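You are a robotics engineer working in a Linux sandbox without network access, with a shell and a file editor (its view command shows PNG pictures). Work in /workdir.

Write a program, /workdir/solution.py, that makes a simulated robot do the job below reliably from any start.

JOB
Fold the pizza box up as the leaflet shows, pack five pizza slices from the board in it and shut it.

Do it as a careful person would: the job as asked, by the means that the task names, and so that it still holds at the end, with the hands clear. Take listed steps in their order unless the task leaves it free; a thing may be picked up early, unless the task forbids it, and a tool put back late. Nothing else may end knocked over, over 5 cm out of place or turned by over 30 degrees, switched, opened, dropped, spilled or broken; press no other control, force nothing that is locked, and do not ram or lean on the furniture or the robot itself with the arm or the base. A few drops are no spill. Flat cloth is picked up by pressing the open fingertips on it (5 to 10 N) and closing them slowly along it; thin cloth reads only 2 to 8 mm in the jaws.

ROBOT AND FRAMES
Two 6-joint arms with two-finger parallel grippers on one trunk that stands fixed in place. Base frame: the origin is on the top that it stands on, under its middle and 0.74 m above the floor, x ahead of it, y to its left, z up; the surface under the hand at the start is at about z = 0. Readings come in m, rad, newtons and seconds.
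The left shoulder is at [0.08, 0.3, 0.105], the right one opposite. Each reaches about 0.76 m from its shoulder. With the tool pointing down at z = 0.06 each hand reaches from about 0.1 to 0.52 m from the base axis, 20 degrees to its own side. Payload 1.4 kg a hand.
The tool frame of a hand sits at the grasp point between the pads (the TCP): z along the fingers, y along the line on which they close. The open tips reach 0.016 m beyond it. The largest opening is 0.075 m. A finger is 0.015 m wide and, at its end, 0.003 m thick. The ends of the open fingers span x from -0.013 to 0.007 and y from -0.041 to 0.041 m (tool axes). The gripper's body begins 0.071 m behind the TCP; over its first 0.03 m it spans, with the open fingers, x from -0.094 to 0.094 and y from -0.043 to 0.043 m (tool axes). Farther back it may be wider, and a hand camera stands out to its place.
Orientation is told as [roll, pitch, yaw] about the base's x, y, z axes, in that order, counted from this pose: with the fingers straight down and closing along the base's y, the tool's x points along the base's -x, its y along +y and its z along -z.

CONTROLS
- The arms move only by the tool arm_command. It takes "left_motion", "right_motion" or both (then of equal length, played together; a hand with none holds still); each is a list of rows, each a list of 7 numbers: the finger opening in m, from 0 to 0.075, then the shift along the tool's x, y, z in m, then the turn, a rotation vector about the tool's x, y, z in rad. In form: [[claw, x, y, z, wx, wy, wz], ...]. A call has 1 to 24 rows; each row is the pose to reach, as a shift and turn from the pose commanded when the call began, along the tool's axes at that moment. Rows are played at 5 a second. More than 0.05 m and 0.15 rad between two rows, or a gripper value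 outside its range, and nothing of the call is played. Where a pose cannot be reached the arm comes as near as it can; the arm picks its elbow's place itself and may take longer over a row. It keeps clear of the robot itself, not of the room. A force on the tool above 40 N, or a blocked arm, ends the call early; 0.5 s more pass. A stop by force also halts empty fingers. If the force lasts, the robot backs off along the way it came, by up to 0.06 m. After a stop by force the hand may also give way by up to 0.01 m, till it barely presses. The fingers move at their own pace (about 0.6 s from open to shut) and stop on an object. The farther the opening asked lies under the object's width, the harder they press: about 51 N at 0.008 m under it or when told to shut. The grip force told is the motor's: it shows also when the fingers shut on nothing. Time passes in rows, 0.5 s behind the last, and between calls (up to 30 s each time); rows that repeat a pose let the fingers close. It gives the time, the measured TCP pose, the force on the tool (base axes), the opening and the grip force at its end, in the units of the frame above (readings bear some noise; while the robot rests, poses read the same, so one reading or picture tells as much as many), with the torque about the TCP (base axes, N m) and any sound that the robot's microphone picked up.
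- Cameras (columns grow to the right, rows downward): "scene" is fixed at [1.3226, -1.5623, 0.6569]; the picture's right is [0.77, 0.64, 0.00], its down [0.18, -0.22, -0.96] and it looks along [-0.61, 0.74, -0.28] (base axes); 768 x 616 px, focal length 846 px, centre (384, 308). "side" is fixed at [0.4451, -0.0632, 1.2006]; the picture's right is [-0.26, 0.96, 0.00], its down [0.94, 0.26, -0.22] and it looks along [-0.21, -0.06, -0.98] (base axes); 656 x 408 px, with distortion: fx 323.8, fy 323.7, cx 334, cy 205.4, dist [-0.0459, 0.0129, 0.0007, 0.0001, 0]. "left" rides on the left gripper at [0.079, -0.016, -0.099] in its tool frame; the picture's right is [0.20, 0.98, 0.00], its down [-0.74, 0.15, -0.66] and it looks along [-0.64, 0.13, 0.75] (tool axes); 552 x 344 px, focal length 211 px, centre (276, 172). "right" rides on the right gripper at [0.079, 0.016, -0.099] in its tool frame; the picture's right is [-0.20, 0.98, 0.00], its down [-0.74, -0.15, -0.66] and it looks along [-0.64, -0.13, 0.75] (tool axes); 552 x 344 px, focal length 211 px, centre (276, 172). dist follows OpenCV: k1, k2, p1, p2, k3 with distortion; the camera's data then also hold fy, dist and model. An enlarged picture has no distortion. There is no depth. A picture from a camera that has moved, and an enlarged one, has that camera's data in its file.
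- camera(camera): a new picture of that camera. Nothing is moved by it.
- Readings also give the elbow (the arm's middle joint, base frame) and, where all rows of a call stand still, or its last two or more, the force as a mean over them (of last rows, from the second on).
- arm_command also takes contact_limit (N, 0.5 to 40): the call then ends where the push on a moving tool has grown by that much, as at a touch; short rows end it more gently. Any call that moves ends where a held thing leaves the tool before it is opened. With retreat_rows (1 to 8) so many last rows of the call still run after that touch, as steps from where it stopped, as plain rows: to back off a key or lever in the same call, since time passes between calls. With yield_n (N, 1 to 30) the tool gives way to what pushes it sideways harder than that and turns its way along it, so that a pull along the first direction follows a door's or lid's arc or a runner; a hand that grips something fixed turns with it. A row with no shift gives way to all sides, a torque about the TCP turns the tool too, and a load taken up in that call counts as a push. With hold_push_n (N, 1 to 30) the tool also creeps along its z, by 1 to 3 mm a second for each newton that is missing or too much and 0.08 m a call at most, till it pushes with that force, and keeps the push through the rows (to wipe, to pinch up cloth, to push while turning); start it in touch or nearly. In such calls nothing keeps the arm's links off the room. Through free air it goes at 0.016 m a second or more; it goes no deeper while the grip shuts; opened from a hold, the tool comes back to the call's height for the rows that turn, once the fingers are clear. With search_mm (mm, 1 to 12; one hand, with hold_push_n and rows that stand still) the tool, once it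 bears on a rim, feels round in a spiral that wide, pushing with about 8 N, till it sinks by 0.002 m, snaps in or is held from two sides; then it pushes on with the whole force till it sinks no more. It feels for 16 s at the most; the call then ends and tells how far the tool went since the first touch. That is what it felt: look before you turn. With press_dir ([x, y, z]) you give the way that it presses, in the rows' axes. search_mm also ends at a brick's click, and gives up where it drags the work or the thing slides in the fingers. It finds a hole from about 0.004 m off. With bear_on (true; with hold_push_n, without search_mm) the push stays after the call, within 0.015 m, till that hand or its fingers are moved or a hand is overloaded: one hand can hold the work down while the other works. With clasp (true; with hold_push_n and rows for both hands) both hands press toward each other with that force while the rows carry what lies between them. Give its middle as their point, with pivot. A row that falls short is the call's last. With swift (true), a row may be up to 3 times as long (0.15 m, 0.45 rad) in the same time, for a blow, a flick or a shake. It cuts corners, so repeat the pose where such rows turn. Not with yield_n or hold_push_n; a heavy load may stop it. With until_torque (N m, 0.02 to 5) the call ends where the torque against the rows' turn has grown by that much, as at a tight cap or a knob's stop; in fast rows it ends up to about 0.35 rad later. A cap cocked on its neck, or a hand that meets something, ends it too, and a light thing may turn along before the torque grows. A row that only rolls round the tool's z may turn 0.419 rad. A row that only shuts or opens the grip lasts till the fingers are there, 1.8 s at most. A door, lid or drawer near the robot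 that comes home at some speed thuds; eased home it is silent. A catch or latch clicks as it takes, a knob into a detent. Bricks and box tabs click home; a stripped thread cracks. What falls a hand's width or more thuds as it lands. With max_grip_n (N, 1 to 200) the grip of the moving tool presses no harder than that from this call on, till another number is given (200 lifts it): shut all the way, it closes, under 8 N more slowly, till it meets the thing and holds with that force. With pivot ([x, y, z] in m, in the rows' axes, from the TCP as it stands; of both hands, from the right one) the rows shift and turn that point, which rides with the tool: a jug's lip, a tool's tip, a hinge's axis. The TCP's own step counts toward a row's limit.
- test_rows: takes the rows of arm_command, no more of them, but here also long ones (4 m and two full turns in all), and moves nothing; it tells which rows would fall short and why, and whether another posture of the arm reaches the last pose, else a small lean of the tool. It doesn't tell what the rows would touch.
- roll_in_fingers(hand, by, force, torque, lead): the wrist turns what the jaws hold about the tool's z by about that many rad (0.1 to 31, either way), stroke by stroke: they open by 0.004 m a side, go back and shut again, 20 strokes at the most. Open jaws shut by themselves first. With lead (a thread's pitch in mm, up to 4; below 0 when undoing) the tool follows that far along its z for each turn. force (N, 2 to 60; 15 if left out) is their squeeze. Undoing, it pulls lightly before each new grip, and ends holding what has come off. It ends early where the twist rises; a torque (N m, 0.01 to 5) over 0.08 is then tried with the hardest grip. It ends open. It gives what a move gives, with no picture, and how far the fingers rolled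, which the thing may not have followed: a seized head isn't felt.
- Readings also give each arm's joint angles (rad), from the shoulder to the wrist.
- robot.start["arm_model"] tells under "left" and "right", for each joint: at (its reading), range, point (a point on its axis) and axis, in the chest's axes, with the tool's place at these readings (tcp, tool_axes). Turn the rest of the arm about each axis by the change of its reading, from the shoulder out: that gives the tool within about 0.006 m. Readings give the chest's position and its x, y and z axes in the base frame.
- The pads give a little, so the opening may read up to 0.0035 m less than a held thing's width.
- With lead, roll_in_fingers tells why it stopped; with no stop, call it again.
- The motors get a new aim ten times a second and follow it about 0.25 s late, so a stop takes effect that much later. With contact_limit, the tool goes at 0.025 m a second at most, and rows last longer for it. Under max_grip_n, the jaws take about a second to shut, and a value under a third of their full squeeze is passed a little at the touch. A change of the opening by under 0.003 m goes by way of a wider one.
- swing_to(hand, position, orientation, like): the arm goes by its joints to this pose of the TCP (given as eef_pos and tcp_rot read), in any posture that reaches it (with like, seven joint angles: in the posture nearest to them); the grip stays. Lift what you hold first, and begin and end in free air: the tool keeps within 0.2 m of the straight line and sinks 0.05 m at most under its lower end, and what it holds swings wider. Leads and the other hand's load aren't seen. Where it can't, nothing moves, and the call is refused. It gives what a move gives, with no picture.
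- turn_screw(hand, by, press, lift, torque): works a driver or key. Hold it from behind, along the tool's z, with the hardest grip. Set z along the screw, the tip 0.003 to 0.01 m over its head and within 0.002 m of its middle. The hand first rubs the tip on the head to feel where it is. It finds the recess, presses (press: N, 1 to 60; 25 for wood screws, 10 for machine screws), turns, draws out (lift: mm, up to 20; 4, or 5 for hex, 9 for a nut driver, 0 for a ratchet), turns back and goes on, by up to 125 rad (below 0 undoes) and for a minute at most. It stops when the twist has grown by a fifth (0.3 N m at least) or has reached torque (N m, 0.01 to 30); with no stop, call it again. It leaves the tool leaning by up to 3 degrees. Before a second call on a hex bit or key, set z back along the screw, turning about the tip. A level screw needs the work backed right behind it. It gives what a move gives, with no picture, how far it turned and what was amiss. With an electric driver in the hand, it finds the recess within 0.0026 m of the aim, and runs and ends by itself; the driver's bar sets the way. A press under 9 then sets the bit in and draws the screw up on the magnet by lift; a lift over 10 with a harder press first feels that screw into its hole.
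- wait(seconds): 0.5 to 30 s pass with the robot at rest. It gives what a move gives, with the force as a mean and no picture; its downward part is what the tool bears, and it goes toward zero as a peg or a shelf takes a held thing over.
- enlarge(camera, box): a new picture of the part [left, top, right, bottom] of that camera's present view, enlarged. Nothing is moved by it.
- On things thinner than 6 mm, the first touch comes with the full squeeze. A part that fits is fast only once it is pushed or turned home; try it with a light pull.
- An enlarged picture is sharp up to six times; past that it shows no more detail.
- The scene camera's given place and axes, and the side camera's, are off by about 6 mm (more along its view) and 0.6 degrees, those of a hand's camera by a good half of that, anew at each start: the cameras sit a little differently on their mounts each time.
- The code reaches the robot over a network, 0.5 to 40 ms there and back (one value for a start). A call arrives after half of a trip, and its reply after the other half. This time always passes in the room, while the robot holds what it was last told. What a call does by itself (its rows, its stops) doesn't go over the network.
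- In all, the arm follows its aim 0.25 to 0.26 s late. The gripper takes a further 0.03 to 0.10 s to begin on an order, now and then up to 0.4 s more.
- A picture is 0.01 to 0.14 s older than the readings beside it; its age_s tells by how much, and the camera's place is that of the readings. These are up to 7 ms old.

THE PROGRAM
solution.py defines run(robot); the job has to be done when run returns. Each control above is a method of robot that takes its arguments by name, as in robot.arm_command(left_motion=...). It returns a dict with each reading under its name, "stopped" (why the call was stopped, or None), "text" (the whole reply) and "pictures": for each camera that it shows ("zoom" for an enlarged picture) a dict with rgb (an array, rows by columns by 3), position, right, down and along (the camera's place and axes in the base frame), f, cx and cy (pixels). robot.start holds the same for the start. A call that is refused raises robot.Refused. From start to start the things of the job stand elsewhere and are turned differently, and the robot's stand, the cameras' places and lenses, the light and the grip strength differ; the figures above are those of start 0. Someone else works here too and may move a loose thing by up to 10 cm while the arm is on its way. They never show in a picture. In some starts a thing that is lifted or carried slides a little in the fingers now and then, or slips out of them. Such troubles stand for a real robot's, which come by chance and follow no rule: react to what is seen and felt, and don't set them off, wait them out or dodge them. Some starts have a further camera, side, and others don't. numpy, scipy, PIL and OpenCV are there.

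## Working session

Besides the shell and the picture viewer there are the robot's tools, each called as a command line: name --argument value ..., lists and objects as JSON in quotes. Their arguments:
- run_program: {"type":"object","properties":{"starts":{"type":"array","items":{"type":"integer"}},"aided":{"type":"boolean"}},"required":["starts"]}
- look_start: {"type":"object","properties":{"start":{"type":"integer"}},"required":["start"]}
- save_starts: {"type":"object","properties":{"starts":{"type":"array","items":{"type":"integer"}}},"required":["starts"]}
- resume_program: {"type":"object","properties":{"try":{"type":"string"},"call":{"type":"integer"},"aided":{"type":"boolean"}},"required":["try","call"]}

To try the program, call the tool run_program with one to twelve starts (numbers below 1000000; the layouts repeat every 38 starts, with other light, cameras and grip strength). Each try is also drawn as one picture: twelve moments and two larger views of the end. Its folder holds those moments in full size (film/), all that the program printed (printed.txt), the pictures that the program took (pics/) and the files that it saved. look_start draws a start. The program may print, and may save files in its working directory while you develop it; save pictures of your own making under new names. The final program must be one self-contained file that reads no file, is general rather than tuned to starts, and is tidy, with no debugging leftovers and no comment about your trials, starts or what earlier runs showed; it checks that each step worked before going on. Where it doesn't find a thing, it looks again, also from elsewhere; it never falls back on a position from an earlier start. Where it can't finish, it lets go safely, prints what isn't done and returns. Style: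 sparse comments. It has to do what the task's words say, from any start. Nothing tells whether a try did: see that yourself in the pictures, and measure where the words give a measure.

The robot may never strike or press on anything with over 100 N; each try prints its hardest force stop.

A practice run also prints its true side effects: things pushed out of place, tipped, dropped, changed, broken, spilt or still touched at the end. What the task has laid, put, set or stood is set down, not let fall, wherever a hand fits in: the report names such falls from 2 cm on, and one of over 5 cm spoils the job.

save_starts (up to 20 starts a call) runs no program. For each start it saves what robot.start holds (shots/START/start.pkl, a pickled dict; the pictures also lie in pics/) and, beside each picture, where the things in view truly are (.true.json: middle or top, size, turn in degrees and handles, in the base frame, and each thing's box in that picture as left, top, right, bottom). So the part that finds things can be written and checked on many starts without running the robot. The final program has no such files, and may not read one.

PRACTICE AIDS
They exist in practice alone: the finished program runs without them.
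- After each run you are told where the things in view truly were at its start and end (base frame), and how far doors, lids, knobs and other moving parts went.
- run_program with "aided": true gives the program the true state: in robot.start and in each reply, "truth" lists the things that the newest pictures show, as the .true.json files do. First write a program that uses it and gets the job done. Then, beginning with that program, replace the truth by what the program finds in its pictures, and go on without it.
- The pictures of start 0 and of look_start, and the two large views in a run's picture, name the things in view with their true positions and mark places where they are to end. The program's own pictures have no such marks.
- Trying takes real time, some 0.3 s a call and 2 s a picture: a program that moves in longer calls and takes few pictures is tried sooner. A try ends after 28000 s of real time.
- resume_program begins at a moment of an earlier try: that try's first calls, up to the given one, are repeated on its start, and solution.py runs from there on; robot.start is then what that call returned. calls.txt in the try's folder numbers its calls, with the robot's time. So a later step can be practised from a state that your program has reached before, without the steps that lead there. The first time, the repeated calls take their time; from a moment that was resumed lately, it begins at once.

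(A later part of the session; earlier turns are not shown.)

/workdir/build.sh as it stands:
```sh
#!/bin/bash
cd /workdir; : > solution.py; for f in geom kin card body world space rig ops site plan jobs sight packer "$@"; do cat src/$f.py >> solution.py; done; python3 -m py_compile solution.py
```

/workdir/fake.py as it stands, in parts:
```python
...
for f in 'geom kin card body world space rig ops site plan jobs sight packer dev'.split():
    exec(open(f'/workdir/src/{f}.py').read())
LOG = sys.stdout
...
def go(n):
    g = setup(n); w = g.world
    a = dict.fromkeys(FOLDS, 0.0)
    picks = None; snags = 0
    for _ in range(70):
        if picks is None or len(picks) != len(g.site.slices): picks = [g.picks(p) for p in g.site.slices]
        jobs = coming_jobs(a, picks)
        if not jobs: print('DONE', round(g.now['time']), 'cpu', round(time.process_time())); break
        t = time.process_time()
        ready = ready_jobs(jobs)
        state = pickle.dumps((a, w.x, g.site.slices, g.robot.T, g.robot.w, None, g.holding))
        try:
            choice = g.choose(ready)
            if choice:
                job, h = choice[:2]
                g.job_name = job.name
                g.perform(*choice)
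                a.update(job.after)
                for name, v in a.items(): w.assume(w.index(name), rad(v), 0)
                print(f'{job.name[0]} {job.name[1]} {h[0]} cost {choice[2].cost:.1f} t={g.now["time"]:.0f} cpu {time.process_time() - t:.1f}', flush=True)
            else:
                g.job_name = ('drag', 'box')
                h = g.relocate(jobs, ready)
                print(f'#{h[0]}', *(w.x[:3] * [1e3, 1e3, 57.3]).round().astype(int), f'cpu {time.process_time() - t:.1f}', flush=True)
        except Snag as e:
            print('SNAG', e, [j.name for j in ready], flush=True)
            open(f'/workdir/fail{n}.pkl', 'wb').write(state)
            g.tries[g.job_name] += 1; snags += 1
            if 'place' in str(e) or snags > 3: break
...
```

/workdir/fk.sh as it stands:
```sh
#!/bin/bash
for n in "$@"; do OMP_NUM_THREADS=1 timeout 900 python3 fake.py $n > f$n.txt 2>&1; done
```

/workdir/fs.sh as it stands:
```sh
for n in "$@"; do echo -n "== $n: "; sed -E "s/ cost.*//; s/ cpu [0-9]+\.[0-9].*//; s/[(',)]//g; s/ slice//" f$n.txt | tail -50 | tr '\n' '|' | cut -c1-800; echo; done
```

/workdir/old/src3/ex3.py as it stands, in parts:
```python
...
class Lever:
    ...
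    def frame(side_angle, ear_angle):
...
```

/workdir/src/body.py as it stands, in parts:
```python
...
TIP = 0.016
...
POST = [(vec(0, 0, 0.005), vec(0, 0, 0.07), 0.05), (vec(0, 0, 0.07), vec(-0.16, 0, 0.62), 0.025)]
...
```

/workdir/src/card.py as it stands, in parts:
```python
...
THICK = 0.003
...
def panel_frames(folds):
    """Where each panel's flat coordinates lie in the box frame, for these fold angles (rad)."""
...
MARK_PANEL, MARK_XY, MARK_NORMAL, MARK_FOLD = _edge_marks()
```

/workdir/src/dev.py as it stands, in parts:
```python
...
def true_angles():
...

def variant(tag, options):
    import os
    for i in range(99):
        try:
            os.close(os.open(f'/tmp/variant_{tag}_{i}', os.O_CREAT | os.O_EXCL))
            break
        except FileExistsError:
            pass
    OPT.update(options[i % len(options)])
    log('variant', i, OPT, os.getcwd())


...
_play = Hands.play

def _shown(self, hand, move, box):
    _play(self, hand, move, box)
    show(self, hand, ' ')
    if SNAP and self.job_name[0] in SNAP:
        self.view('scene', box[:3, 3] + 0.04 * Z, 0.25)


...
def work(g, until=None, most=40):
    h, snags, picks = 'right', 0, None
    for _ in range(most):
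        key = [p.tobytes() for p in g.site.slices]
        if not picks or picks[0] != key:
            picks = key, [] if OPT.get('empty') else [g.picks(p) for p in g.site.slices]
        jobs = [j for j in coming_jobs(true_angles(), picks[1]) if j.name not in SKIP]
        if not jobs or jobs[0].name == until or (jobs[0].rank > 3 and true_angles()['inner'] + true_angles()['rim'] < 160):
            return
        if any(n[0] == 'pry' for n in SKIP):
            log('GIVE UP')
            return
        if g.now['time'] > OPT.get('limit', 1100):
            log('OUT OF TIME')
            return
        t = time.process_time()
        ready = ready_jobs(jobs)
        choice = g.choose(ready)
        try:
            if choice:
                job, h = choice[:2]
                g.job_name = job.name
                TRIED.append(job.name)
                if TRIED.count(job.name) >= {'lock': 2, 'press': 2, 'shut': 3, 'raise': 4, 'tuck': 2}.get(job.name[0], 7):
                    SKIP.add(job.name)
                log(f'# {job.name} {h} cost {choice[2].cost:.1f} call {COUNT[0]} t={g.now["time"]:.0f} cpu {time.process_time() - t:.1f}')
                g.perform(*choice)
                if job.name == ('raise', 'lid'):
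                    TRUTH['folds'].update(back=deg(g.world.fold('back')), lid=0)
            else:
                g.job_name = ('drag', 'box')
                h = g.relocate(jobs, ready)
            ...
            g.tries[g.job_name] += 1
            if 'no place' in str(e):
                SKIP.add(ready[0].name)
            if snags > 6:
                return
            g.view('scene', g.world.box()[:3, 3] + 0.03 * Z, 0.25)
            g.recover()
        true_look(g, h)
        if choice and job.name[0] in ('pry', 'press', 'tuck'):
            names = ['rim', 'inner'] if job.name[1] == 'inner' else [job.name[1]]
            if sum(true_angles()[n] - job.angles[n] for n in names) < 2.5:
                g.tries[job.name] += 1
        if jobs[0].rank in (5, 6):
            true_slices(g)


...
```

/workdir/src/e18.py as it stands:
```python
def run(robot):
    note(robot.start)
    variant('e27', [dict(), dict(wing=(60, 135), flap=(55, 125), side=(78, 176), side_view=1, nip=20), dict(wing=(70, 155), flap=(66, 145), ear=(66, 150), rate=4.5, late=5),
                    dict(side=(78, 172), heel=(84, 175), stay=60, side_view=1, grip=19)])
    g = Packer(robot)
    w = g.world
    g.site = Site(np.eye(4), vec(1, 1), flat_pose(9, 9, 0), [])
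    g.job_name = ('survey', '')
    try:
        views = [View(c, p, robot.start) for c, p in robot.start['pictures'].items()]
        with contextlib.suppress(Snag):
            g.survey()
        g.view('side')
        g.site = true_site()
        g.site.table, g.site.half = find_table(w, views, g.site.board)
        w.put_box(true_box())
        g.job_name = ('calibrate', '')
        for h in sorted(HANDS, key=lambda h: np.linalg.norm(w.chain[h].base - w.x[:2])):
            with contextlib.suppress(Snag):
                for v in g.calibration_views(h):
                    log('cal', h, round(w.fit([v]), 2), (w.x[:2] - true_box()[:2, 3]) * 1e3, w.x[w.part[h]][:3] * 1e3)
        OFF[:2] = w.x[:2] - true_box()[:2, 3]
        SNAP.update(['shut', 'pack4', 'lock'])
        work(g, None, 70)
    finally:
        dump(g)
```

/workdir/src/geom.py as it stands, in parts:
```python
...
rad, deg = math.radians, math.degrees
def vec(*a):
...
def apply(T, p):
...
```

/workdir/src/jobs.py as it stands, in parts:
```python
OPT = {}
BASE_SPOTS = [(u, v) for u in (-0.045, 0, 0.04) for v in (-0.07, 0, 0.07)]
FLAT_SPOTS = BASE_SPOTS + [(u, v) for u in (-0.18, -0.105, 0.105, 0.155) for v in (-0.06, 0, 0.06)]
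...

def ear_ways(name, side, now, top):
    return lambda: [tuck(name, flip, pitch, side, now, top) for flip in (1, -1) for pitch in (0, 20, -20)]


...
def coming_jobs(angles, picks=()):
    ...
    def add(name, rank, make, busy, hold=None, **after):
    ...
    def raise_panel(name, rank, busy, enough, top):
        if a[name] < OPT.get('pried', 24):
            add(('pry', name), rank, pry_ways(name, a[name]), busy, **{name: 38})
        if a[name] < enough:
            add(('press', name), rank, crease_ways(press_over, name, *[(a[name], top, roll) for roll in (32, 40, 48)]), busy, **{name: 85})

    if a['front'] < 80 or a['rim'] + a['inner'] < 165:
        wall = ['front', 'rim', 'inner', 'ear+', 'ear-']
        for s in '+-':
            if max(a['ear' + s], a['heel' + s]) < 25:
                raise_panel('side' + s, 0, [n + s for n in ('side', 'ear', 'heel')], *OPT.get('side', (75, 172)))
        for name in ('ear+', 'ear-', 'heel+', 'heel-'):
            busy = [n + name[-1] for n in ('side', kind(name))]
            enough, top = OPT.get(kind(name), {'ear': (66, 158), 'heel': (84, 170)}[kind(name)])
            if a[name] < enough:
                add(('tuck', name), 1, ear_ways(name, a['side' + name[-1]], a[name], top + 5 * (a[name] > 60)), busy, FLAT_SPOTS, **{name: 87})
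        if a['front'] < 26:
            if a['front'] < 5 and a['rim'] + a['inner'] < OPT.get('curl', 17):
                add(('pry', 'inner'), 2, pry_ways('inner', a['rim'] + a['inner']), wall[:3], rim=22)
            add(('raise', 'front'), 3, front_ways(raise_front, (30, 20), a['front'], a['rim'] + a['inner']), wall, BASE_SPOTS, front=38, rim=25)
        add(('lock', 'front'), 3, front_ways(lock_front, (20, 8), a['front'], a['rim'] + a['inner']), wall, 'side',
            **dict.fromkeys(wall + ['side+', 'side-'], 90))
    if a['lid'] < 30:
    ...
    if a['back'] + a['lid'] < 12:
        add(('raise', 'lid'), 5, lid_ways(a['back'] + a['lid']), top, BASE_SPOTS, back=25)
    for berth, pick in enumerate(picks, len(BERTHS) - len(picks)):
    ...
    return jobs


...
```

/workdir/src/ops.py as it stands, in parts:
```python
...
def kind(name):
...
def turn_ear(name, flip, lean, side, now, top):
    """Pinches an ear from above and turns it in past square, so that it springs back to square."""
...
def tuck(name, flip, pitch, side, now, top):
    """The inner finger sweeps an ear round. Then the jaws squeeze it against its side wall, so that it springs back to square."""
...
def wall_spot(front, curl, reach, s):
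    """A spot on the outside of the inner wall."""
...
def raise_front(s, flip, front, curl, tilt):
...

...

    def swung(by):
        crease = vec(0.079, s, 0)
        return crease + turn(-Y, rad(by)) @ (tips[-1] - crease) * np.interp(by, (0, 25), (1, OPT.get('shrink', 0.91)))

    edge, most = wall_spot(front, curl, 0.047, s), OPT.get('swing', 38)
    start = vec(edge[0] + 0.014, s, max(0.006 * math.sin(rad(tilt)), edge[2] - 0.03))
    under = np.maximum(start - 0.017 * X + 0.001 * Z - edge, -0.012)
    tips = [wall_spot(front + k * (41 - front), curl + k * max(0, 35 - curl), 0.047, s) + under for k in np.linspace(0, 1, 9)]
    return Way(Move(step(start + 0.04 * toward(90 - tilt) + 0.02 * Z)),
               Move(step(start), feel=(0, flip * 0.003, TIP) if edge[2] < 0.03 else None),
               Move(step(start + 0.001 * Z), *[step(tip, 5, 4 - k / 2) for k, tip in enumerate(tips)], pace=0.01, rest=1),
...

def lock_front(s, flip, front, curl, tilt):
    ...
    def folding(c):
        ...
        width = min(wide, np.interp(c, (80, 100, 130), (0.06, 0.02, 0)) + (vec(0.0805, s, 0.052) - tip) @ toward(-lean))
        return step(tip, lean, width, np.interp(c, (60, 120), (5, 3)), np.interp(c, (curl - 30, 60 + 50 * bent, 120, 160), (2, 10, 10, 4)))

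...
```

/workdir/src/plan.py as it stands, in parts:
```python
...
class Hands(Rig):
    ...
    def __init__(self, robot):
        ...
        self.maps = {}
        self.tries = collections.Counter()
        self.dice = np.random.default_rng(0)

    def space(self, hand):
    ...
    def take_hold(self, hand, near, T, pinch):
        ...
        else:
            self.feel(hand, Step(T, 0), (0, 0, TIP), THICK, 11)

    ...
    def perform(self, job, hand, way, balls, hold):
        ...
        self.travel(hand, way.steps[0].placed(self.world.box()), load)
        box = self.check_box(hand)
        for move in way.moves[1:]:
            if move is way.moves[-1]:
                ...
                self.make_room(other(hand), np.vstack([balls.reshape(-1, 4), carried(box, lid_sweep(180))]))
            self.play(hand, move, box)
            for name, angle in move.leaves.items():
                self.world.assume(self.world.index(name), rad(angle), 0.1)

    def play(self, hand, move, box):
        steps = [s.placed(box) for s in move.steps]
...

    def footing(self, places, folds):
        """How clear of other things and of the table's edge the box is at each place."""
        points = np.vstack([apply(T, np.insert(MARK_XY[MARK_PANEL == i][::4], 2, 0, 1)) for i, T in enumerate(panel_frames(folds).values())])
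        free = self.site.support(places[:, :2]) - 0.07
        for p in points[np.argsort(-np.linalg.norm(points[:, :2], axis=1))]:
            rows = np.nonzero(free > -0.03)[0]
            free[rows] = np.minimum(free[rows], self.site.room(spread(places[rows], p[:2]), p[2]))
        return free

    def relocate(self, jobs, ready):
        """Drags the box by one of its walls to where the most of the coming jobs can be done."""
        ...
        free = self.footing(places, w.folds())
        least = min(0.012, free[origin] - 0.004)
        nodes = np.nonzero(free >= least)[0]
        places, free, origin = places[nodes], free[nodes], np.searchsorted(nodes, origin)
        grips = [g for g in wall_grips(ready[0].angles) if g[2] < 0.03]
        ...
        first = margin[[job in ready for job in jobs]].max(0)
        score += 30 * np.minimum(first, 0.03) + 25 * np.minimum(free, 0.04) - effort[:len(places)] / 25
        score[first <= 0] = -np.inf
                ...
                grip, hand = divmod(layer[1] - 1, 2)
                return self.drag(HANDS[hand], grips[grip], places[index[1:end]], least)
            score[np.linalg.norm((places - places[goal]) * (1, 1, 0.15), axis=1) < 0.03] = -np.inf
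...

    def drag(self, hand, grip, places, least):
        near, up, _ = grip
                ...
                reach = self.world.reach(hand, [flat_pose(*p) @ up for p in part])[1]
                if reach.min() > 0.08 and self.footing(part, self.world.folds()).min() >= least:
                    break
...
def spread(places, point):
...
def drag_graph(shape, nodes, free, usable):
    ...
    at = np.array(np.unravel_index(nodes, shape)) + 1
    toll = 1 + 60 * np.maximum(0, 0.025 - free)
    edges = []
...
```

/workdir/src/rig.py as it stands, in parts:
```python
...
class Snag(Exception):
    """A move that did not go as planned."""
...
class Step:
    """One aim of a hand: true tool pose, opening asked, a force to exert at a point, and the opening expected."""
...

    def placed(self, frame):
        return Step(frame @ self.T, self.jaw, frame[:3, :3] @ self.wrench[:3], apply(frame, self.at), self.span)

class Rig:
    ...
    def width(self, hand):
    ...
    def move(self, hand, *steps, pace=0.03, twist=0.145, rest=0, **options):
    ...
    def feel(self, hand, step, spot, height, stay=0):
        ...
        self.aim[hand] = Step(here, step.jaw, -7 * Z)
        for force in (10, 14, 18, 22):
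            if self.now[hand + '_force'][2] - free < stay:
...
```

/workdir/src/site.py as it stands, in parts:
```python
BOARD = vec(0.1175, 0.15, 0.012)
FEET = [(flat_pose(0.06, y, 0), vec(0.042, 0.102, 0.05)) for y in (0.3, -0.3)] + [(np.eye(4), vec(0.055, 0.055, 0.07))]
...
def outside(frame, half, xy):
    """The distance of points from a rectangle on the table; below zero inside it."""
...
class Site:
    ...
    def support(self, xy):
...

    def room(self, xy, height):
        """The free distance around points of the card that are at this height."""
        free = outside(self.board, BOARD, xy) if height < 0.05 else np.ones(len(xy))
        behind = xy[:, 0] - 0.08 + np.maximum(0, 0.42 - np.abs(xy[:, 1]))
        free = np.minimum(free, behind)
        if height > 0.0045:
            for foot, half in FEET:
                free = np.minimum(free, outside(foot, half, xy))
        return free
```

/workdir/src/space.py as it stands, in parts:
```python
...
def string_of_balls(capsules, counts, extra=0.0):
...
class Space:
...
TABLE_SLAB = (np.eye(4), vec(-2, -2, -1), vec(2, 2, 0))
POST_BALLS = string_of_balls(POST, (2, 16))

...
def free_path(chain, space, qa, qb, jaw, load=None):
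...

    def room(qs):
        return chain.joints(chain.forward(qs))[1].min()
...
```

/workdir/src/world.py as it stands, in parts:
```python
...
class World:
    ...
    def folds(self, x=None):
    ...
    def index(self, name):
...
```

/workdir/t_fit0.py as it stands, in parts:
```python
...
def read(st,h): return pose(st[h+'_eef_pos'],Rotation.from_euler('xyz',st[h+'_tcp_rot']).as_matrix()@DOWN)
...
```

```bash
cd /workdir; cat > ed.py <<'EOF'
def sub(path, a, b, n=1):
    path = '/workdir/src/' + path + '.py'
    s = open(path).read()
    assert s.count(a) >= 1, (path, a[:80])
    open(path, 'w').write(s.replace(a, b) if n == 0 else s.replace(a, b, n))
def between(path, a, b, new):
    path = '/workdir/src/' + path + '.py'
    s = open(path).read()
    i = s.index(a); j = s.index(b, i) if b else len(s)
    open(path, 'w').write(s[:i] + new + s[j:])
EOF
python3 - <<'EOF'
from ed import *
sub('ops','(curl - 30, 60 + 50 * bent, 120, 160)','(min(curl, 55), 60, 120, 160)')
sub('ops',''' * np.interp(by, (0, 25), (1, OPT.get('shrink', 0.91)))''','')
sub('ops','''    start = vec(edge[0] + 0.014, s, max(0.006 * math.sin(rad(tilt)), edge[2] - 0.03))
    under = np.maximum(start - 0.017 * X + 0.001 * Z - edge, -0.012)
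    tips = [wall_spot(front + k * (41 - front), curl + k * max(0, 35 - curl), 0.047, s) + under for k in np.linspace(0, 1, 9)]
''','''    start = vec(edge[0] + 0.014, s, max(0.006 * math.sin(rad(tilt)), edge[2] - 0.022))
    tips = np.array([wall_spot(front + k * (41 - front), curl + k * max(0, 35 - curl), 0.047, s) for k in np.linspace(0, 1, 9)]) - (0.003, 0, 0.02)
    tips[:, 2] = np.maximum(tips[:, 2], start[2] + 0.001)
''')
sub('ops',"if edge[2] < 0.03 else None","if start[2] < 0.0031 else None")
sub('rig','''    def placed(self, frame):
        return Step(frame @ self.T, self.jaw, frame[:3, :3] @ self.wrench[:3], apply(frame, self.at), self.span)''',
'''    def placed(self, frame, vigour=1.0):
        return Step(frame @ self.T, self.jaw, vigour * frame[:3, :3] @ self.wrench[:3], apply(frame, self.at), self.span)''')
sub('rig',"(10, 14, 18, 22)","(11, 15, 19, 22, 25)")
sub('space',"POST_BALLS = string_of_balls(POST, (2, 16))","POST_BALLS = string_of_balls(POST, (2, 16), 0.012)")
sub('plan',"(0, 0, TIP), THICK, 11)","(0, 0, TIP), THICK, 15)")
sub('plan','''        self.tries = collections.Counter()
''','''        self.tries = collections.Counter()
        self.strains = collections.Counter()
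''')
sub('plan','''        box = self.check_box(hand)
        for move''','''        box, self.clicks = self.check_box(hand), 0
        for move''')
sub('plan','''            self.play(hand, move, box)
            for name''','''            try:
                self.play(hand, move, box, 0.88 ** min(2, self.strains[job.name]))
            except Snag as snag:
                self.strains[job.name] += 'force' in str(snag)
                raise
            for name''')
between('plan','    def play(','        else:\n            height','''    def play(self, hand, move, box, vigour):
        steps = [s.placed(box, vigour) for s in move.steps]
        if move.feel is None:
            self.move(hand, *steps, **move.options)
            if move.pinches and self.width(hand) < 0.0008:
                raise Snag('no card in the fingers')
            for again in move.again:
                if not move.till(self.now, hand):
                    self.play(hand, again, box, vigour)
''')
between('plan','    def footing(','    def relocate','''    def footing(self, places, folds):
        """The room to spare that the box has at each place: to the table's edge, the board, the stand and the arms' feet."""
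        points = np.vstack([apply(T, np.insert(MARK_XY[MARK_PANEL == i][::4], 2, 0, 1)) for i, T in enumerate(panel_frames(folds).values())])
        free = np.column_stack([self.site.support(places[:, :2]) - 0.08, np.ones((len(places), 3))])
        for p in points[np.argsort(-np.linalg.norm(points[:, :2], axis=1))]:
            rows = np.nonzero(free.min(1) > -0.06)[0]
            free[rows, 1:] = np.minimum(free[rows, 1:], self.site.room(spread(places[rows], p[:2]), p[2]))
        return free

''')
sub('plan','''        least = min(0.012, free[origin] - 0.004)
        nodes = np.nonzero(free >= least)[0]
''','''        nodes = np.nonzero((free >= np.minimum(0, free[origin] - 0.003)).all(1))[0]
''')
sub('plan',"25 * np.minimum(free, 0.04) -","25 * np.minimum(free, 0.025).sum(1) -")
sub('plan',"places[index[1:end]], least)","places[index[1:end]], free[index[1:end]])")
sub('plan',"def drag(self, hand, grip, places, least):","def drag(self, hand, grip, places, free):")
sub('plan',"self.footing(part, self.world.folds()).min() >= least:","(self.footing(part, self.world.folds()) >= np.minimum(0.01, free[i:j + 1].min(0)) - 0.003).all():")
sub('plan',"toll = 1 + 60 * np.maximum(0, 0.025 - free)","toll = 1 + (60 * np.maximum(0, 0.012 - free) + 300 * np.maximum(0, -free)).sum(1)")
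between('site','    def room(',None,'''    def room(self, xy, height):
        """The room to spare around points of the card that are at this height: to the board, the stand and the feet."""
        free = np.ones((len(xy), 3))
        free[:, 1] = xy[:, 0] - 0.09 + np.maximum(0, 0.42 - np.abs(xy[:, 1]))
        if height < 0.05:
            free[:, 0] = outside(self.board, BOARD, xy) - 0.015
        if height > 0.0045:
            free[:, 2] = np.min([outside(foot, half, xy) for foot, half in FEET], 0) - 0.02
        return free
''')
sub('jobs','''def ear_ways(name, side, now, top):
    return lambda: [tuck(name, flip, pitch, side, now, top) for flip in (1, -1) for pitch in (0, 20, -20)]
''','''def ear_ways(name, side, now, tops):
    def make():
        ways = [tuck(name, flip, pitch, side, now, tops[0] + 12) for flip in (1, -1) for pitch in (0, 20, -20) if now >= 40]
        for flip, lean, top in itertools.product((1, -1), (0, 15, -15), tops):
            ways.append(turn_ear(name, flip, lean, side, now, top))
            ways[-1].cost += (tops[0] - top) / 40
        return ways
    return make
''')
between('jobs',"            enough, top = OPT.get(kind(name)","        if a['front'] < 26:",'''            enough, top = OPT.get(kind(name), {'ear': (68, 142), 'heel': (84, 160)}[kind(name)])
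            if a[name] < 40:
                add(('crack', name), 1, ear_ways(name, a['side' + name[-1]], a[name], (top, 120, 90)), busy, FLAT_SPOTS, **{name: 55})
            if a[name] < enough:
                add(('tuck', name), 1, ear_ways(name, a['side' + name[-1]], a[name], (top + 6 * (a[name] > 0.85 * enough),)), busy, FLAT_SPOTS, **{name: 87})
''')
sub('jobs',"OPT.get('pried', 24)","OPT.get('pried', 35)")
sub('jobs',"busy, **{name: 38})","busy, **{name: 45})")
sub('jobs',"OPT.get('side', (75, 172))","OPT.get('side', (68, 172))")
sub('jobs',"wall, BASE_SPOTS, front=38","wall, [p for p in BASE_SPOTS if p[0] >= 0], front=38")
sub('jobs',"top, BASE_SPOTS, back=25","top, [p for p in BASE_SPOTS if p[0] <= 0], back=25")
sub('dev',"def _shown(self, hand, move, box):\n    _play(self, hand, move, box)","def _shown(self, hand, move, box, vigour):\n    _play(self, hand, move, box, vigour)")
sub('dev',"{'lock': 2, 'press': 2, 'shut': 3, 'raise': 4, 'tuck': 2}","{'lock': 3, 'press': 3, 'shut': 3, 'raise': 4, 'tuck': 3, 'crack': 4}")
sub('dev',"('pry', 'press', 'tuck')","('pry', 'press', 'tuck', 'crack')")
EOF
sed -i "s/a.update(job.after)/a.update(job.after); a.update({k: max(v, choice[2].moves[-1].leaves[k]) if v > 60 else choice[2].moves[-1].leaves[k] for k, v in job.after.items() if job.name[0] == 'crack'})/" fake.py
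(./fk.sh 1 5 6 &  ./fk.sh 11 14 2; wait); ./fs.sh 1 5 6 11 14 2
```

```text
== 1: pry side+ r|pry side- r|press side+ r|press side- r|crack ear+ l|crack heel+ l|crack ear- r|tuck ear- r|#r 278 -153 91|crack heel- r|pry inner r|raise front l|lock front l|pry wing- r|pry flap r|press flap r|press wing- r|#r 398 -93 51|#l 418 -73 41|pry wing+ r|press wing+ r|#l 418 -73 71|#r 378 -73 121|raise lid r|pack0 l|pack1 l|pack2 l|pack3 r|pack4 l|#l 298 -73 111|shut lid r|DONE 536 cpu 70|

== 5: pry side- l|pry side+ l|press side- l|press side+ l|crack ear- r|crack ear+ l|tuck ear+ l|#l 252 87 67|crack heel- r|tuck heel- r|#l 272 67 67|crack heel+ r|tuck heel+ l|pry inner l|raise front l|lock front l|#l 272 107 47|pry wing- r|press wing- r|#l 292 127 57|pry flap l|press flap l|#l 332 107 57|pry wing+ r|press wing+ r|#l 332 87 137|raise lid r|pack0 l|pack1 l|pack2 l|pack3 l|pack4 l|shut lid r|DONE 534 cpu 71|

== 6: pry side+ l|pry side- l|press side+ l|press side- l|crack ear- r|crack ear+ l|tuck ear+ l|crack heel+ l|tuck heel+ l|#l 204 75 61|crack heel- r|tuck heel- r|pry inner l|raise front l|#l 264 95 51|lock front l|pry wing- r|press wing- r|#l 284 115 51|pry flap l|press flap l|#l 324 115 61|pry wing+ r|press wing+ r|#l 324 -5 121|raise lid r|pack0 l|pack1 l|pack2 l|pack3 l|pack4 l|shut lid r|DONE 525 cpu 58|

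== 11: pry side- l|pry side+ l|press side- l|press side+ l|crack heel- r|crack ear- r|crack ear+ l|tuck ear+ l|#l 274 124 75|crack heel+ l|tuck heel+ l|pry inner l|raise front l|lock front l|pry wing- r|press wing- r|#l 274 124 55|pry flap l|press flap l|#l 314 144 65|pry wing+ r|press wing+ r|#l 314 84 135|raise lid r|pack0 l|pack1 l|pack2 l|pack3 l|pack4 l|shut lid r|DONE 523 cpu 58|

== 14: pry side+ l|pry side- l|press side+ l|press side- l|crack ear- r|crack heel- r|crack ear+ l|tuck ear+ l|#l 262 164 76|crack heel+ r|tuck heel+ l|pry inner l|raise front l|lock front l|pry wing- r|press wing- r|pry flap l|press flap l|#l 322 144 66|pry wing+ r|press wing+ r|#l 322 84 136|raise lid r|pack0 l|pack1 l|pack2 l|pack3 l|pack4 l|shut lid r|DONE 491 cpu 51|

== 2: pry side+ r|pry side- r|press side+ r|press side- r|crack heel- r|tuck heel- r|#r 431 -309 103|crack heel+ r|crack ear+ r|#r 311 -229 -17|crack ear- r|tuck ear- r|pry inner r|#r 391 -309 103|raise front l|SNAG no place for the box [lock front]|
```

```bash
cd /workdir; python3 - <<'EOF'
from ed import *
sub('dev'," or (jobs[0].rank > 3 and true_angles()['inner'] + true_angles()['rim'] < 160)","")
between('e18',"    variant(","    g = Packer",'''    variant('e28', [dict(empty=1), dict(empty=1, wing=(60, 135), flap=(55, 125), linger=24, dwell=15, side_view=1), dict(stay=60, rate=4.5, late=5, wing=(68, 155), flap=(64, 145)),
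                    dict(empty=1, heel=(84, 166), ear=(64, 135), swing=46, side_view=1, stay=60, wing=(68, 170), flap=(64, 165))])
''')
sub('dev',"OPT.get('limit', 1100)","OPT.get('limit', 1250)")
EOF
./build.sh dbg dev e18; (nohup ./fk.sh 0 4 7 12 15 16 17 19 3 8 9 10 13 18 > /dev/null 2>&1 &)
```

```text
(no output)
```

run_program --starts '[39,43,44,49,52,77,81,82,87,90,38,42]' --aided true

```text
start 39: the program ran to its end; ended at 596 s after 365 calls; force stops 1, the hardest at 44 N; side effects: none; picture: runs/044_start39/film.png
truly, at the start (base frame, m): pizza box middle [0.298, -0.133, 0.002], turned 91.0 degrees; pizza slice middle [0.358, 0.288, 0.022], turned 102.0 degrees; pizza box inside top [0.297, -0.133, 0.003], turned 91.0 degrees; pizza slice middle [0.39, 0.138, 0.022], turned 103.0 degrees; pizza slice middle [0.227, 0.217, 0.022], turned 104.0 degrees; pizza slice middle [0.241, 0.136, 0.022], turned 97.0 degrees; pizza slice middle [0.377, 0.214, 0.022], turned 99.0 degrees; pizza box left front ear middle [0.405, -0.283, 0.002], turned to -0.0 degrees (shut 90.0, open 0.0); pizza box left side middle [0.3, -0.284, 0.002], turned to 0.0 degrees (shut 90.0, open 0.0); board middle [0.303, 0.199, 0.006], turned 101.0 degrees; pizza box front wall middle [0.402, -0.132, 0.002], turned to -0.0 degrees (shut 90.0, open 0.0); pizza box wall top middle [0.43, -0.132, 0.002], turned to -0.0 degrees (shut 90.0, open 0.0); pizza box inner wall middle [0.457, -0.132, 0.002], turned to -0.0 degrees (shut 90.0, open 0.0); pizza box left back ear middle [0.197, -0.285, 0.002], turned to 0.0 degrees (shut 90.0, open 0.0); pizza box back wall middle [0.195, -0.134, 0.002], turned to -0.0 degrees (shut 90.0, open 0.0); pizza box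 right front ear middle [0.402, 0.019, 0.002], turned to -0.0 degrees (shut 90.0, open 0.0)
truly, at the end (base frame, m): pizza box middle [0.296, -0.284, 0.002], turned 17.0 degrees; pizza slice middle [0.357, 0.289, 0.022], turned 102.0 degrees; pizza box inside top [0.295, -0.282, 0.003], turned 17.0 degrees; pizza slice middle [0.389, 0.138, 0.022], turned 103.0 degrees; pizza slice middle [0.227, 0.218, 0.022], turned 104.0 degrees; pizza slice middle [0.241, 0.136, 0.022], turned 97.0 degrees; pizza slice middle [0.376, 0.214, 0.022], turned 99.0 degrees; pizza box left lid wing middle [0.1, -0.13, 0.002], turned to 0.6 degrees (shut 90.0, open 0.0); pizza box lid middle [0.235, -0.091, 0.002], turned to 0.0 degrees (shut 90.0, open 0.0); pizza box left back ear middle [0.177, -0.239, 0.027], turned to 83.8 degrees (shut 90.0, open 0.0); pizza box lid flap middle [0.211, -0.012, 0.02], turned to 65.0 degrees (shut 90.0, open 0.0); pizza box back wall middle [0.265, -0.185, 0.002], turned to -0.0 degrees (shut 90.0, open 0.0); pizza box left side middle [0.175, -0.322, 0.026], turned to 88.8 degrees (shut 90.0, open 0.0); pizza box left front ear middle [0.225, -0.386, 0.027], turned to 89.6 degrees (shut 90.0, open 0.0); pizza box right lid wing middle [0.355, -0.05, 0.02], turned to 77.0 degrees (shut 90.0, open 0.0); pizza box right back ear middle [0.367, -0.18, 0.026], turned to 85.6 degrees (shut 90.0, open 0.0)
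truly, parts that move: pizza box left front ear turns from 90 (shut) to 0 (open) degrees: -0 at the start, -1.8 to 145.5 on the way, 89.6 at the end; pizza box left side turns from 90 (shut) to 0 (open) degrees: 0 at the start, 0 to 135.6 on the way, 88.8 at the end; pizza box front wall turns from 90 (shut) to 0 (open) degrees: -0 at the start, -0.2 to 90.6 on the way, 89.5 at the end; pizza box wall top turns from 90 (shut) to 0 (open) degrees: -0 at the start, -0.1 to 95.2 on the way, 81.9 at the end; pizza box inner wall turns from 90 (shut) to 0 (open) degrees: -0 at the start, -0 to 111.1 on the way, 97.2 at the end; pizza box left back ear turns from 90 (shut) to 0 (open) degrees: 0 at the start, -1.8 to 158.8 on the way, 83.8 at the end; pizza box back wall turns from 90 (shut) to 0 (open) degrees: -0 at the start, -1.1 to 0.2 on the way, -0 at the end; pizza box right front ear turns from 90 (shut) to 0 (open) degrees: -0 at the start, -10.4 to 141.2 on the way, 89.6 at the end

start 43: the program ran to its end; ended at 252 s after 180 calls; force stops 0; side effects: none; picture: runs/044_start43/film.png
truly, at the start (base frame, m): pizza box middle [0.252, 0.087, 0.002], turned 77.0 degrees; pizza slice middle [0.39, 0.374, 0.022], turned -142.0 degrees; pizza box inside top [0.25, 0.088, 0.003], turned 77.0 degrees; pizza slice middle [0.51, 0.287, 0.022], turned -140.0 degrees; pizza slice middle [0.578, 0.335, 0.022], turned -147.0 degrees; pizza slice middle [0.449, 0.423, 0.022], turned -145.0 degrees; pizza slice middle [0.512, 0.468, 0.022], turned -141.0 degrees; pizza box left front ear middle [0.32, -0.083, 0.002], turned to -0.0 degrees (shut 90.0, open 0.0); pizza box right lid wing middle [0.083, 0.27, 0.002], turned to 0.0 degrees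 (shut 90.0, open 0.0); pizza box right back ear middle [0.185, 0.257, 0.002], turned to 0.0 degrees (shut 90.0, open 0.0); pizza box left side middle [0.218, -0.06, 0.002], turned to 0.0 degrees (shut 90.0, open 0.0); pizza box right side middle [0.286, 0.235, 0.002], turned to 0.0 degrees (shut 90.0, open 0.0); pizza box inner wall middle [0.407, 0.052, 0.002], turned to -0.0 degrees (shut 90.0, open 0.0); pizza box wall top middle [0.38, 0.058, 0.002], turned to -0.0 degrees (shut 90.0, open 0.0); pizza box front wall middle [0.353, 0.064, 0.002], turned to -0.0 degrees (shut 90.0, open 0.0); board middle [0.494, 0.363, 0.006], turned -143.0 degrees
truly, at the end (base frame, m): pizza box middle [0.249, 0.13, 0.002], turned 81.0 degrees; pizza slice middle [0.39, 0.374, 0.022], turned -142.0 degrees; pizza box inside top [0.247, 0.13, 0.003], turned 81.0 degrees; pizza slice middle [0.51, 0.287, 0.022], turned -140.0 degrees; pizza slice middle [0.578, 0.335, 0.022], turned -147.0 degrees; pizza slice middle [0.449, 0.423, 0.022], turned -145.0 degrees; pizza slice middle [0.512, 0.468, 0.022], turned -141.0 degrees; pizza box left side middle [0.226, -0.013, 0.018], turned to 42.4 degrees (shut 90.0, open 0.0); pizza box left front ear middle [0.33, -0.029, 0.018], turned to 0.2 degrees (shut 90.0, open 0.0); pizza box left back ear middle [0.124, 0.004, 0.018], turned to 0.4 degrees (shut 90.0, open 0.0); pizza box front wall middle [0.352, 0.114, 0.002], turned to 0.2 degrees (shut 90.0, open 0.0); pizza box back wall middle [0.147, 0.147, 0.002], turned to 0.1 degrees (shut 90.0, open 0.0); pizza box wall top middle [0.379, 0.109, 0.002], turned to -0.0 degrees (shut 90.0, open 0.0); pizza box left lid wing middle [0.024, 0.024, 0.002], turned to 0.2 degrees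 (shut 90.0, open 0.0); pizza box inner wall middle [0.406, 0.105, 0.002], turned to -0.0 degrees (shut 90.0, open 0.0); pizza box lid middle [0.049, 0.162, 0.002], turned to -0.1 degrees (shut 90.0, open 0.0)
truly, parts that move: pizza box left front ear turns from 90 (shut) to 0 (open) degrees: -0 at the start, -0 to 0.3 on the way, 0.2 at the end; pizza box right lid wing turns from 90 (shut) to 0 (open) degrees: 0 at the start, 0 to 0.1 on the way, 0.1 at the end; pizza box right back ear turns from 90 (shut) to 0 (open) degrees: 0 at the start, -2 to 0.1 on the way, -1.3 at the end; pizza box left side turns from 90 (shut) to 0 (open) degrees: 0 at the start, -0.1 to 87.7 on the way, 42.4 at the end; pizza box right side turns from 90 (shut) to 0 (open) degrees: 0 at the start, 0 to 135.7 on the way, 78 at the end; pizza box inner wall turns from 90 (shut) to 0 (open) degrees: -0 at the start, -0 to -0 on the way, -0 at the end; pizza box wall top turns from 90 (shut) to 0 (open) degrees: -0 at the start, -0 to -0 on the way, -0 at the end; pizza box front wall turns from 90 (shut) to 0 (open) degrees: -0 at the start, -0 to 1 on the way, 0.2 at the end

start 44: the program ran to its end; ended at 188 s after 147 calls; force stops 0; side effects: none; picture: runs/044_start44/film.png
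truly, at the start (base frame, m): pizza box middle [0.224, 0.055, 0.002], turned 51.0 degrees; pizza slice middle [0.565, 0.341, 0.022], turned 60.0 degrees; pizza box inside top [0.223, 0.056, 0.003], turned 51.0 degrees; pizza slice middle [0.529, 0.273, 0.022], turned 57.0 degrees; pizza slice middle [0.376, 0.305, 0.022], turned 55.0 degrees; pizza slice middle [0.42, 0.376, 0.022], turned 62.0 degrees; pizza slice middle [0.488, 0.208, 0.022], turned 61.0 degrees; board middle [0.465, 0.311, 0.006], turned 59.0 degrees; pizza box right side middle [0.319, 0.173, 0.002], turned to 0.0 degrees (shut 90.0, open 0.0); pizza box right back ear middle [0.238, 0.237, 0.002], turned to 0.0 degrees (shut 90.0, open 0.0); pizza box right front ear middle [0.4, 0.107, 0.002], turned to -0.0 degrees (shut 90.0, open 0.0); pizza box right lid wing middle [0.152, 0.293, 0.002], turned to 0.0 degrees (shut 90.0, open 0.0); pizza box left front ear middle [0.211, -0.129, 0.002], turned to -0.0 degrees (shut 90.0, open 0.0); pizza box inner wall middle [0.348, -0.045, 0.002], turned to -0.0 degrees (shut 90.0, open 0.0); pizza box wall top middle [0.327, -0.028, 0.002], turned to -0.0 degrees (shut 90.0, open 0.0); pizza box front wall middle [0.305, -0.01, 0.002], turned to -0.0 degrees (shut 90.0, open 0.0)
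truly, at the end (base frame, m): pizza box middle [0.208, 0.064, 0.002], turned 60.0 degrees; pizza slice middle [0.565, 0.341, 0.022], turned 60.0 degrees; pizza box inside top [0.207, 0.065, 0.003], turned 60.0 degrees; pizza slice middle [0.529, 0.273, 0.022], turned 57.0 degrees; pizza slice middle [0.376, 0.305, 0.022], turned 55.0 degrees; pizza slice middle [0.42, 0.376, 0.022], turned 62.0 degrees; pizza slice middle [0.488, 0.208, 0.022], turned 61.0 degrees; pizza box left side middle [0.133, -0.066, 0.009], turned to 17.3 degrees (shut 90.0, open 0.0); pizza box left front ear middle [0.224, -0.118, 0.009], turned to 0.2 degrees (shut 90.0, open 0.0); pizza box left back ear middle [0.044, -0.014, 0.008], turned to -1.0 degrees (shut 90.0, open 0.0); pizza box front wall middle [0.298, 0.012, 0.002], turned to 0.2 degrees (shut 90.0, open 0.0); pizza box wall top middle [0.322, -0.002, 0.002], turned to -0.0 degrees (shut 90.0, open 0.0); pizza box inner wall middle [0.346, -0.015, 0.002], turned to -0.0 degrees (shut 90.0, open 0.0); pizza box back wall middle [0.118, 0.116, 0.002], turned to -0.0 degrees (shut 90.0, open 0.0); pizza box left lid wing middle [-0.04, 0.045, 0.002], turned to 0.0 degrees (shut 90.0, open 0.0); pizza box right side middle [0.275, 0.179, 0.025], turned to 75.6 degrees (shut 90.0, open 0.0)
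truly, parts that move: pizza box right side turns from 90 (shut) to 0 (open) degrees: 0 at the start, 0 to 140.9 on the way, 75.6 at the end; pizza box right back ear turns from 90 (shut) to 0 (open) degrees: 0 at the start, -10 to 0.1 on the way, -0.1 at the end; pizza box right front ear turns from 90 (shut) to 0 (open) degrees: -0 at the start, -9.8 to -0 on the way, -0.1 at the end; pizza box right lid wing turns from 90 (shut) to 0 (open) degrees: 0 at the start, 0 to 0 on the way, 0 at the end; pizza box left front ear turns from 90 (shut) to 0 (open) degrees: -0 at the start, -0 to 0.2 on the way, 0.2 at the end; pizza box inner wall turns from 90 (shut) to 0 (open) degrees: -0 at the start, -0 to -0 on the way, -0 at the end; pizza box wall top turns from 90 (shut) to 0 (open) degrees: -0 at the start, -0 to -0 on the way, -0 at the end; pizza box front wall turns from 90 (shut) to 0 (open) degrees: -0 at the start, -0 to 0.3 on the way, 0.2 at the end

start 49: the program ran to its end; ended at 516 s after 315 calls; force stops 3, the hardest at 58 N; side effects: none; picture: runs/044_start49/film.png
truly, at the start (base frame, m): pizza box middle [0.254, 0.164, 0.002], turned 95.0 degrees; pizza slice middle [0.116, 0.543, 0.022], turned 65.0 degrees; pizza box inside top [0.253, 0.164, 0.003], turned 95.0 degrees; pizza slice middle [0.242, 0.465, 0.022], turned 71.0 degrees; pizza slice middle [0.297, 0.609, 0.022], turned 70.0 degrees; pizza slice middle [0.149, 0.62, 0.022], turned 72.0 degrees; pizza slice middle [0.272, 0.536, 0.022], turned 67.0 degrees; board middle [0.203, 0.563, 0.006], turned 69.0 degrees; pizza box right back ear middle [0.139, 0.306, 0.002], turned to 0.0 degrees (shut 90.0, open 0.0); pizza box right lid wing middle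 [0.038, 0.287, 0.002], turned to 0.0 degrees (shut 90.0, open 0.0); pizza box left front ear middle [0.371, 0.022, 0.002], turned to -0.0 degrees (shut 90.0, open 0.0); pizza box left side middle [0.267, 0.013, 0.002], turned to 0.0 degrees (shut 90.0, open 0.0); pizza box right side middle [0.242, 0.314, 0.002], turned to 0.0 degrees (shut 90.0, open 0.0); pizza box left back ear middle [0.164, 0.005, 0.002], turned to 0.0 degrees (shut 90.0, open 0.0); pizza box right front ear middle [0.347, 0.323, 0.002], turned to -0.0 degrees (shut 90.0, open 0.0)
truly, at the end (base frame, m): pizza box middle [0.238, 0.101, 0.002], turned 160.0 degrees; pizza slice middle [0.116, 0.543, 0.022], turned 65.0 degrees; pizza box inside top [0.238, 0.099, 0.003], turned 160.0 degrees; pizza slice middle [0.242, 0.465, 0.022], turned 71.0 degrees; pizza slice middle [0.297, 0.609, 0.022], turned 70.0 degrees; pizza slice middle [0.149, 0.62, 0.022], turned 72.0 degrees; pizza slice middle [0.272, 0.536, 0.022], turned 67.0 degrees; pizza box front wall middle [0.271, 0.193, 0.018], turned to 40.7 degrees (shut 90.0, open 0.0); pizza box wall top middle [0.278, 0.211, 0.037], turned to 43.5 degrees (shut 90.0, open 0.0); pizza box inner wall middle [0.277, 0.209, 0.064], turned to 11.3 degrees (shut 90.0, open 0.0); pizza box left lid wing middle [0.289, -0.136, 0.019], turned to 69.8 degrees (shut 90.0, open 0.0); pizza box right front ear middle [0.164, 0.208, 0.034], turned to 90.7 degrees (shut 90.0, open 0.0); pizza box left front ear middle [0.365, 0.144, 0.032], turned to 75.6 degrees (shut 90.0, open 0.0); pizza box left back ear middle [0.311, -0.008, 0.032], turned to 85.9 degrees (shut 90.0, open 0.0); pizza box right side middle [0.112, 0.146, 0.025], turned to 72.4 degrees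 (shut 90.0, open 0.0); pizza box left side middle [0.363, 0.056, 0.026], turned to 76.3 degrees (shut 90.0, open 0.0)
truly, parts that move: pizza box right back ear turns from 90 (shut) to 0 (open) degrees: 0 at the start, -1.1 to 164.8 on the way, 87.1 at the end; pizza box right lid wing turns from 90 (shut) to 0 (open) degrees: 0 at the start, 0 to 0.1 on the way, 0.1 at the end; pizza box left front ear turns from 90 (shut) to 0 (open) degrees: -0 at the start, -7.8 to 140.1 on the way, 75.6 at the end; pizza box left side turns from 90 (shut) to 0 (open) degrees: 0 at the start, 0 to 139.9 on the way, 76.3 at the end; pizza box right side turns from 90 (shut) to 0 (open) degrees: 0 at the start, 0 to 134.7 on the way, 72.4 at the end; pizza box left back ear turns from 90 (shut) to 0 (open) degrees: 0 at the start, -8 to 159.7 on the way, 85.9 at the end; pizza box right front ear turns from 90 (shut) to 0 (open) degrees: -0 at the start, -0.6 to 159.3 on the way, 90.7 at the end; pizza box front wall turns from 90 (shut) to 0 (open) degrees: -0 at the start, -0.3 to 90.8 on the way, 40.7 at the end

start 52: the program ran to its end; ended at 960 s after 534 calls; force stops 3, the hardest at 40 N; side effects: none; picture: runs/044_start52/film.png
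truly, at the start (base frame, m): pizza box middle [0.262, 0.204, 0.002], turned 96.0 degrees; pizza slice middle [0.276, 0.615, 0.022], turned 96.0 degrees; pizza box inside top [0.261, 0.204, 0.003], turned 96.0 degrees; pizza slice middle [0.287, 0.538, 0.022], turned 93.0 degrees; pizza slice middle [0.291, 0.461, 0.022], turned 97.0 degrees; pizza slice middle [0.139, 0.559, 0.022], turned 98.0 degrees; pizza slice middle [0.144, 0.476, 0.022], turned 91.0 degrees; pizza box inner wall middle [0.42, 0.222, 0.002], turned to -0.0 degrees (shut 90.0, open 0.0); pizza box wall top middle [0.393, 0.219, 0.002], turned to -0.0 degrees (shut 90.0, open 0.0); pizza box front wall middle [0.365, 0.216, 0.002], turned to -0.0 degrees (shut 90.0, open 0.0); pizza box right front ear middle [0.35, 0.366, 0.002], turned to -0.0 degrees (shut 90.0, open 0.0); pizza box right side middle [0.245, 0.354, 0.002], turned to 0.0 degrees (shut 90.0, open 0.0); pizza box left front ear middle [0.383, 0.066, 0.002], turned to -0.0 degrees (shut 90.0, open 0.0); pizza box right back ear middle [0.143, 0.343, 0.002], turned to 0.0 degrees (shut 90.0, open 0.0); pizza box back wall middle [0.159, 0.192, 0.002], turned to -0.0 degrees (shut 90.0, open 0.0); pizza box left side middle [0.279, 0.054, 0.002], turned to 0.0 degrees (shut 90.0, open 0.0)
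truly, at the end (base frame, m): pizza box middle [0.204, 0.21, 0.002], turned -128.0 degrees; pizza slice middle [0.276, 0.615, 0.022], turned 96.0 degrees; pizza box inside top [0.205, 0.209, 0.003], turned -128.0 degrees; pizza slice middle [0.287, 0.538, 0.022], turned 93.0 degrees; pizza slice middle [0.291, 0.461, 0.022], turned 97.0 degrees; pizza slice middle [0.139, 0.559, 0.022], turned 98.0 degrees; pizza slice middle [0.144, 0.476, 0.022], turned 91.0 degrees; pizza box right lid wing middle [0.212, 0.035, 0.1], turned to 57.7 degrees (shut 90.0, open 0.0); pizza box right back ear middle [0.202, 0.084, 0.027], turned to 88.4 degrees (shut 90.0, open 0.0); pizza box lid middle [0.306, 0.129, 0.096], turned to 60.1 degrees (shut 90.0, open 0.0); pizza box back wall middle [0.284, 0.147, 0.012], turned to 24.6 degrees (shut 90.0, open 0.0); pizza box lid flap middle [0.297, 0.136, 0.178], turned to 69.9 degrees (shut 90.0, open 0.0); pizza box right side middle [0.125, 0.11, 0.026], turned to 88.8 degrees (shut 90.0, open 0.0); pizza box left back ear middle [0.326, 0.24, 0.026], turned to 86.6 degrees (shut 90.0, open 0.0); pizza box left lid wing middle [0.375, 0.242, 0.1], turned to 59.7 degrees (shut 90.0, open 0.0); pizza box right front ear middle [0.084, 0.18, 0.027], turned to 89.6 degrees (shut 90.0, open 0.0)
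truly, parts that move: pizza box inner wall turns from 90 (shut) to 0 (open) degrees: -0 at the start, -0.5 to 109.9 on the way, 100.2 at the end; pizza box wall top turns from 90 (shut) to 0 (open) degrees: -0 at the start, -0.4 to 95.3 on the way, 78.8 at the end; pizza box front wall turns from 90 (shut) to 0 (open) degrees: -0 at the start, -0.3 to 90.5 on the way, 89.5 at the end; pizza box right front ear turns from 90 (shut) to 0 (open) degrees: -0 at the start, -1.2 to 140.8 on the way, 89.6 at the end; pizza box right side turns from 90 (shut) to 0 (open) degrees: 0 at the start, 0 to 135.4 on the way, 88.8 at the end; pizza box left front ear turns from 90 (shut) to 0 (open) degrees: -0 at the start, -7.9 to 140.7 on the way, 89.6 at the end; pizza box right back ear turns from 90 (shut) to 0 (open) degrees: 0 at the start, -1.4 to 172 on the way, 88.4 at the end; pizza box back wall turns from 90 (shut) to 0 (open) degrees: -0 at the start, -1.1 to 70.7 on the way, 24.6 at the end

start 77: the program ran to its end; ended at 1023 s after 565 calls; force stops 6, the hardest at 50 N; side effects: none; picture: runs/044_start77/film.png
truly, at the start (base frame, m): pizza box middle [0.298, -0.133, 0.002], turned 91.0 degrees; pizza slice middle [0.358, 0.288, 0.022], turned 102.0 degrees; pizza box inside top [0.297, -0.133, 0.003], turned 91.0 degrees; pizza slice middle [0.39, 0.138, 0.022], turned 103.0 degrees; pizza slice middle [0.227, 0.217, 0.022], turned 104.0 degrees; pizza slice middle [0.241, 0.136, 0.022], turned 97.0 degrees; pizza slice middle [0.377, 0.214, 0.022], turned 99.0 degrees; pizza box left front ear middle [0.405, -0.283, 0.002], turned to -0.0 degrees (shut 90.0, open 0.0); pizza box left side middle [0.3, -0.284, 0.002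], turned to 0.0 degrees (shut 90.0, open 0.0); board middle [0.303, 0.199, 0.006], turned 101.0 degrees; pizza box front wall middle [0.402, -0.132, 0.002], turned to -0.0 degrees (shut 90.0, open 0.0); pizza box wall top middle [0.43, -0.132, 0.002], turned to -0.0 degrees (shut 90.0, open 0.0); pizza box inner wall middle [0.457, -0.132, 0.002], turned to -0.0 degrees (shut 90.0, open 0.0); pizza box left back ear middle [0.197, -0.285, 0.002], turned to 0.0 degrees (shut 90.0, open 0.0); pizza box back wall middle [0.195, -0.134, 0.002], turned to -0.0 degrees (shut 90.0, open 0.0); pizza box right front ear middle [0.402, 0.019, 0.002], turned to -0.0 degrees (shut 90.0, open 0.0)
truly, at the end (base frame, m): pizza box middle [0.286, -0.063, 0.002], turned -168.0 degrees; pizza slice middle [0.357, 0.294, 0.022], turned 102.0 degrees; pizza box inside top [0.287, -0.065, 0.003], turned -168.0 degrees; pizza slice middle [0.389, 0.143, 0.022], turned 103.0 degrees; pizza slice middle [0.227, 0.223, 0.022], turned 104.0 degrees; pizza slice middle [0.241, 0.141, 0.022], turned 97.0 degrees; pizza slice middle [0.376, 0.219, 0.022], turned 99.0 degrees; pizza box wall top middle [0.271, 0.011, 0.051], turned to 78.9 degrees (shut 90.0, open 0.0); pizza box inner wall middle [0.272, 0.008, 0.028], turned to 100.1 degrees (shut 90.0, open 0.0); pizza box front wall middle [0.27, 0.015, 0.026], turned to 89.5 degrees (shut 90.0, open 0.0); pizza box right front ear middle [0.175, -0.009, 0.027], turned to 89.6 degrees (shut 90.0, open 0.0); pizza box left front ear middle [0.367, 0.031, 0.027], turned to 89.6 degrees (shut 90.0, open 0.0); pizza box right side middle [0.162, -0.089, 0.026], turned to 88.7 degrees (shut 90.0, open 0.0); pizza box left side middle [0.411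, -0.037, 0.026], turned to 88.8 degrees (shut 90.0, open 0.0); pizza box right back ear middle [0.204, -0.157, 0.027], turned to 89.8 degrees (shut 90.0, open 0.0); board middle [0.303, 0.204, 0.006], turned 101.0 degrees
truly, parts that move: pizza box left front ear turns from 90 (shut) to 0 (open) degrees: -0 at the start, -6.7 to 147.7 on the way, 89.6 at the end; pizza box left side turns from 90 (shut) to 0 (open) degrees: 0 at the start, 0 to 139.2 on the way, 88.8 at the end; pizza box front wall turns from 90 (shut) to 0 (open) degrees: -0 at the start, -0.1 to 90.6 on the way, 89.5 at the end; pizza box wall top turns from 90 (shut) to 0 (open) degrees: -0 at the start, -0 to 96.1 on the way, 78.9 at the end; pizza box inner wall turns from 90 (shut) to 0 (open) degrees: -0 at the start, -0 to 110.9 on the way, 100.1 at the end; pizza box left back ear turns from 90 (shut) to 0 (open) degrees: 0 at the start, -6.8 to 172 on the way, 91.7 at the end; pizza box back wall turns from 90 (shut) to 0 (open) degrees: -0 at the start, -2.2 to 65.7 on the way, 19.5 at the end; pizza box right front ear turns from 90 (shut) to 0 (open) degrees: -0 at the start, -8.3 to 134.1 on the way, 89.6 at the end

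start 81: the program ran to its end; ended at 877 s after 516 calls; force stops 3, the hardest at 40 N; side effects: none; picture: runs/044_start81/film.png
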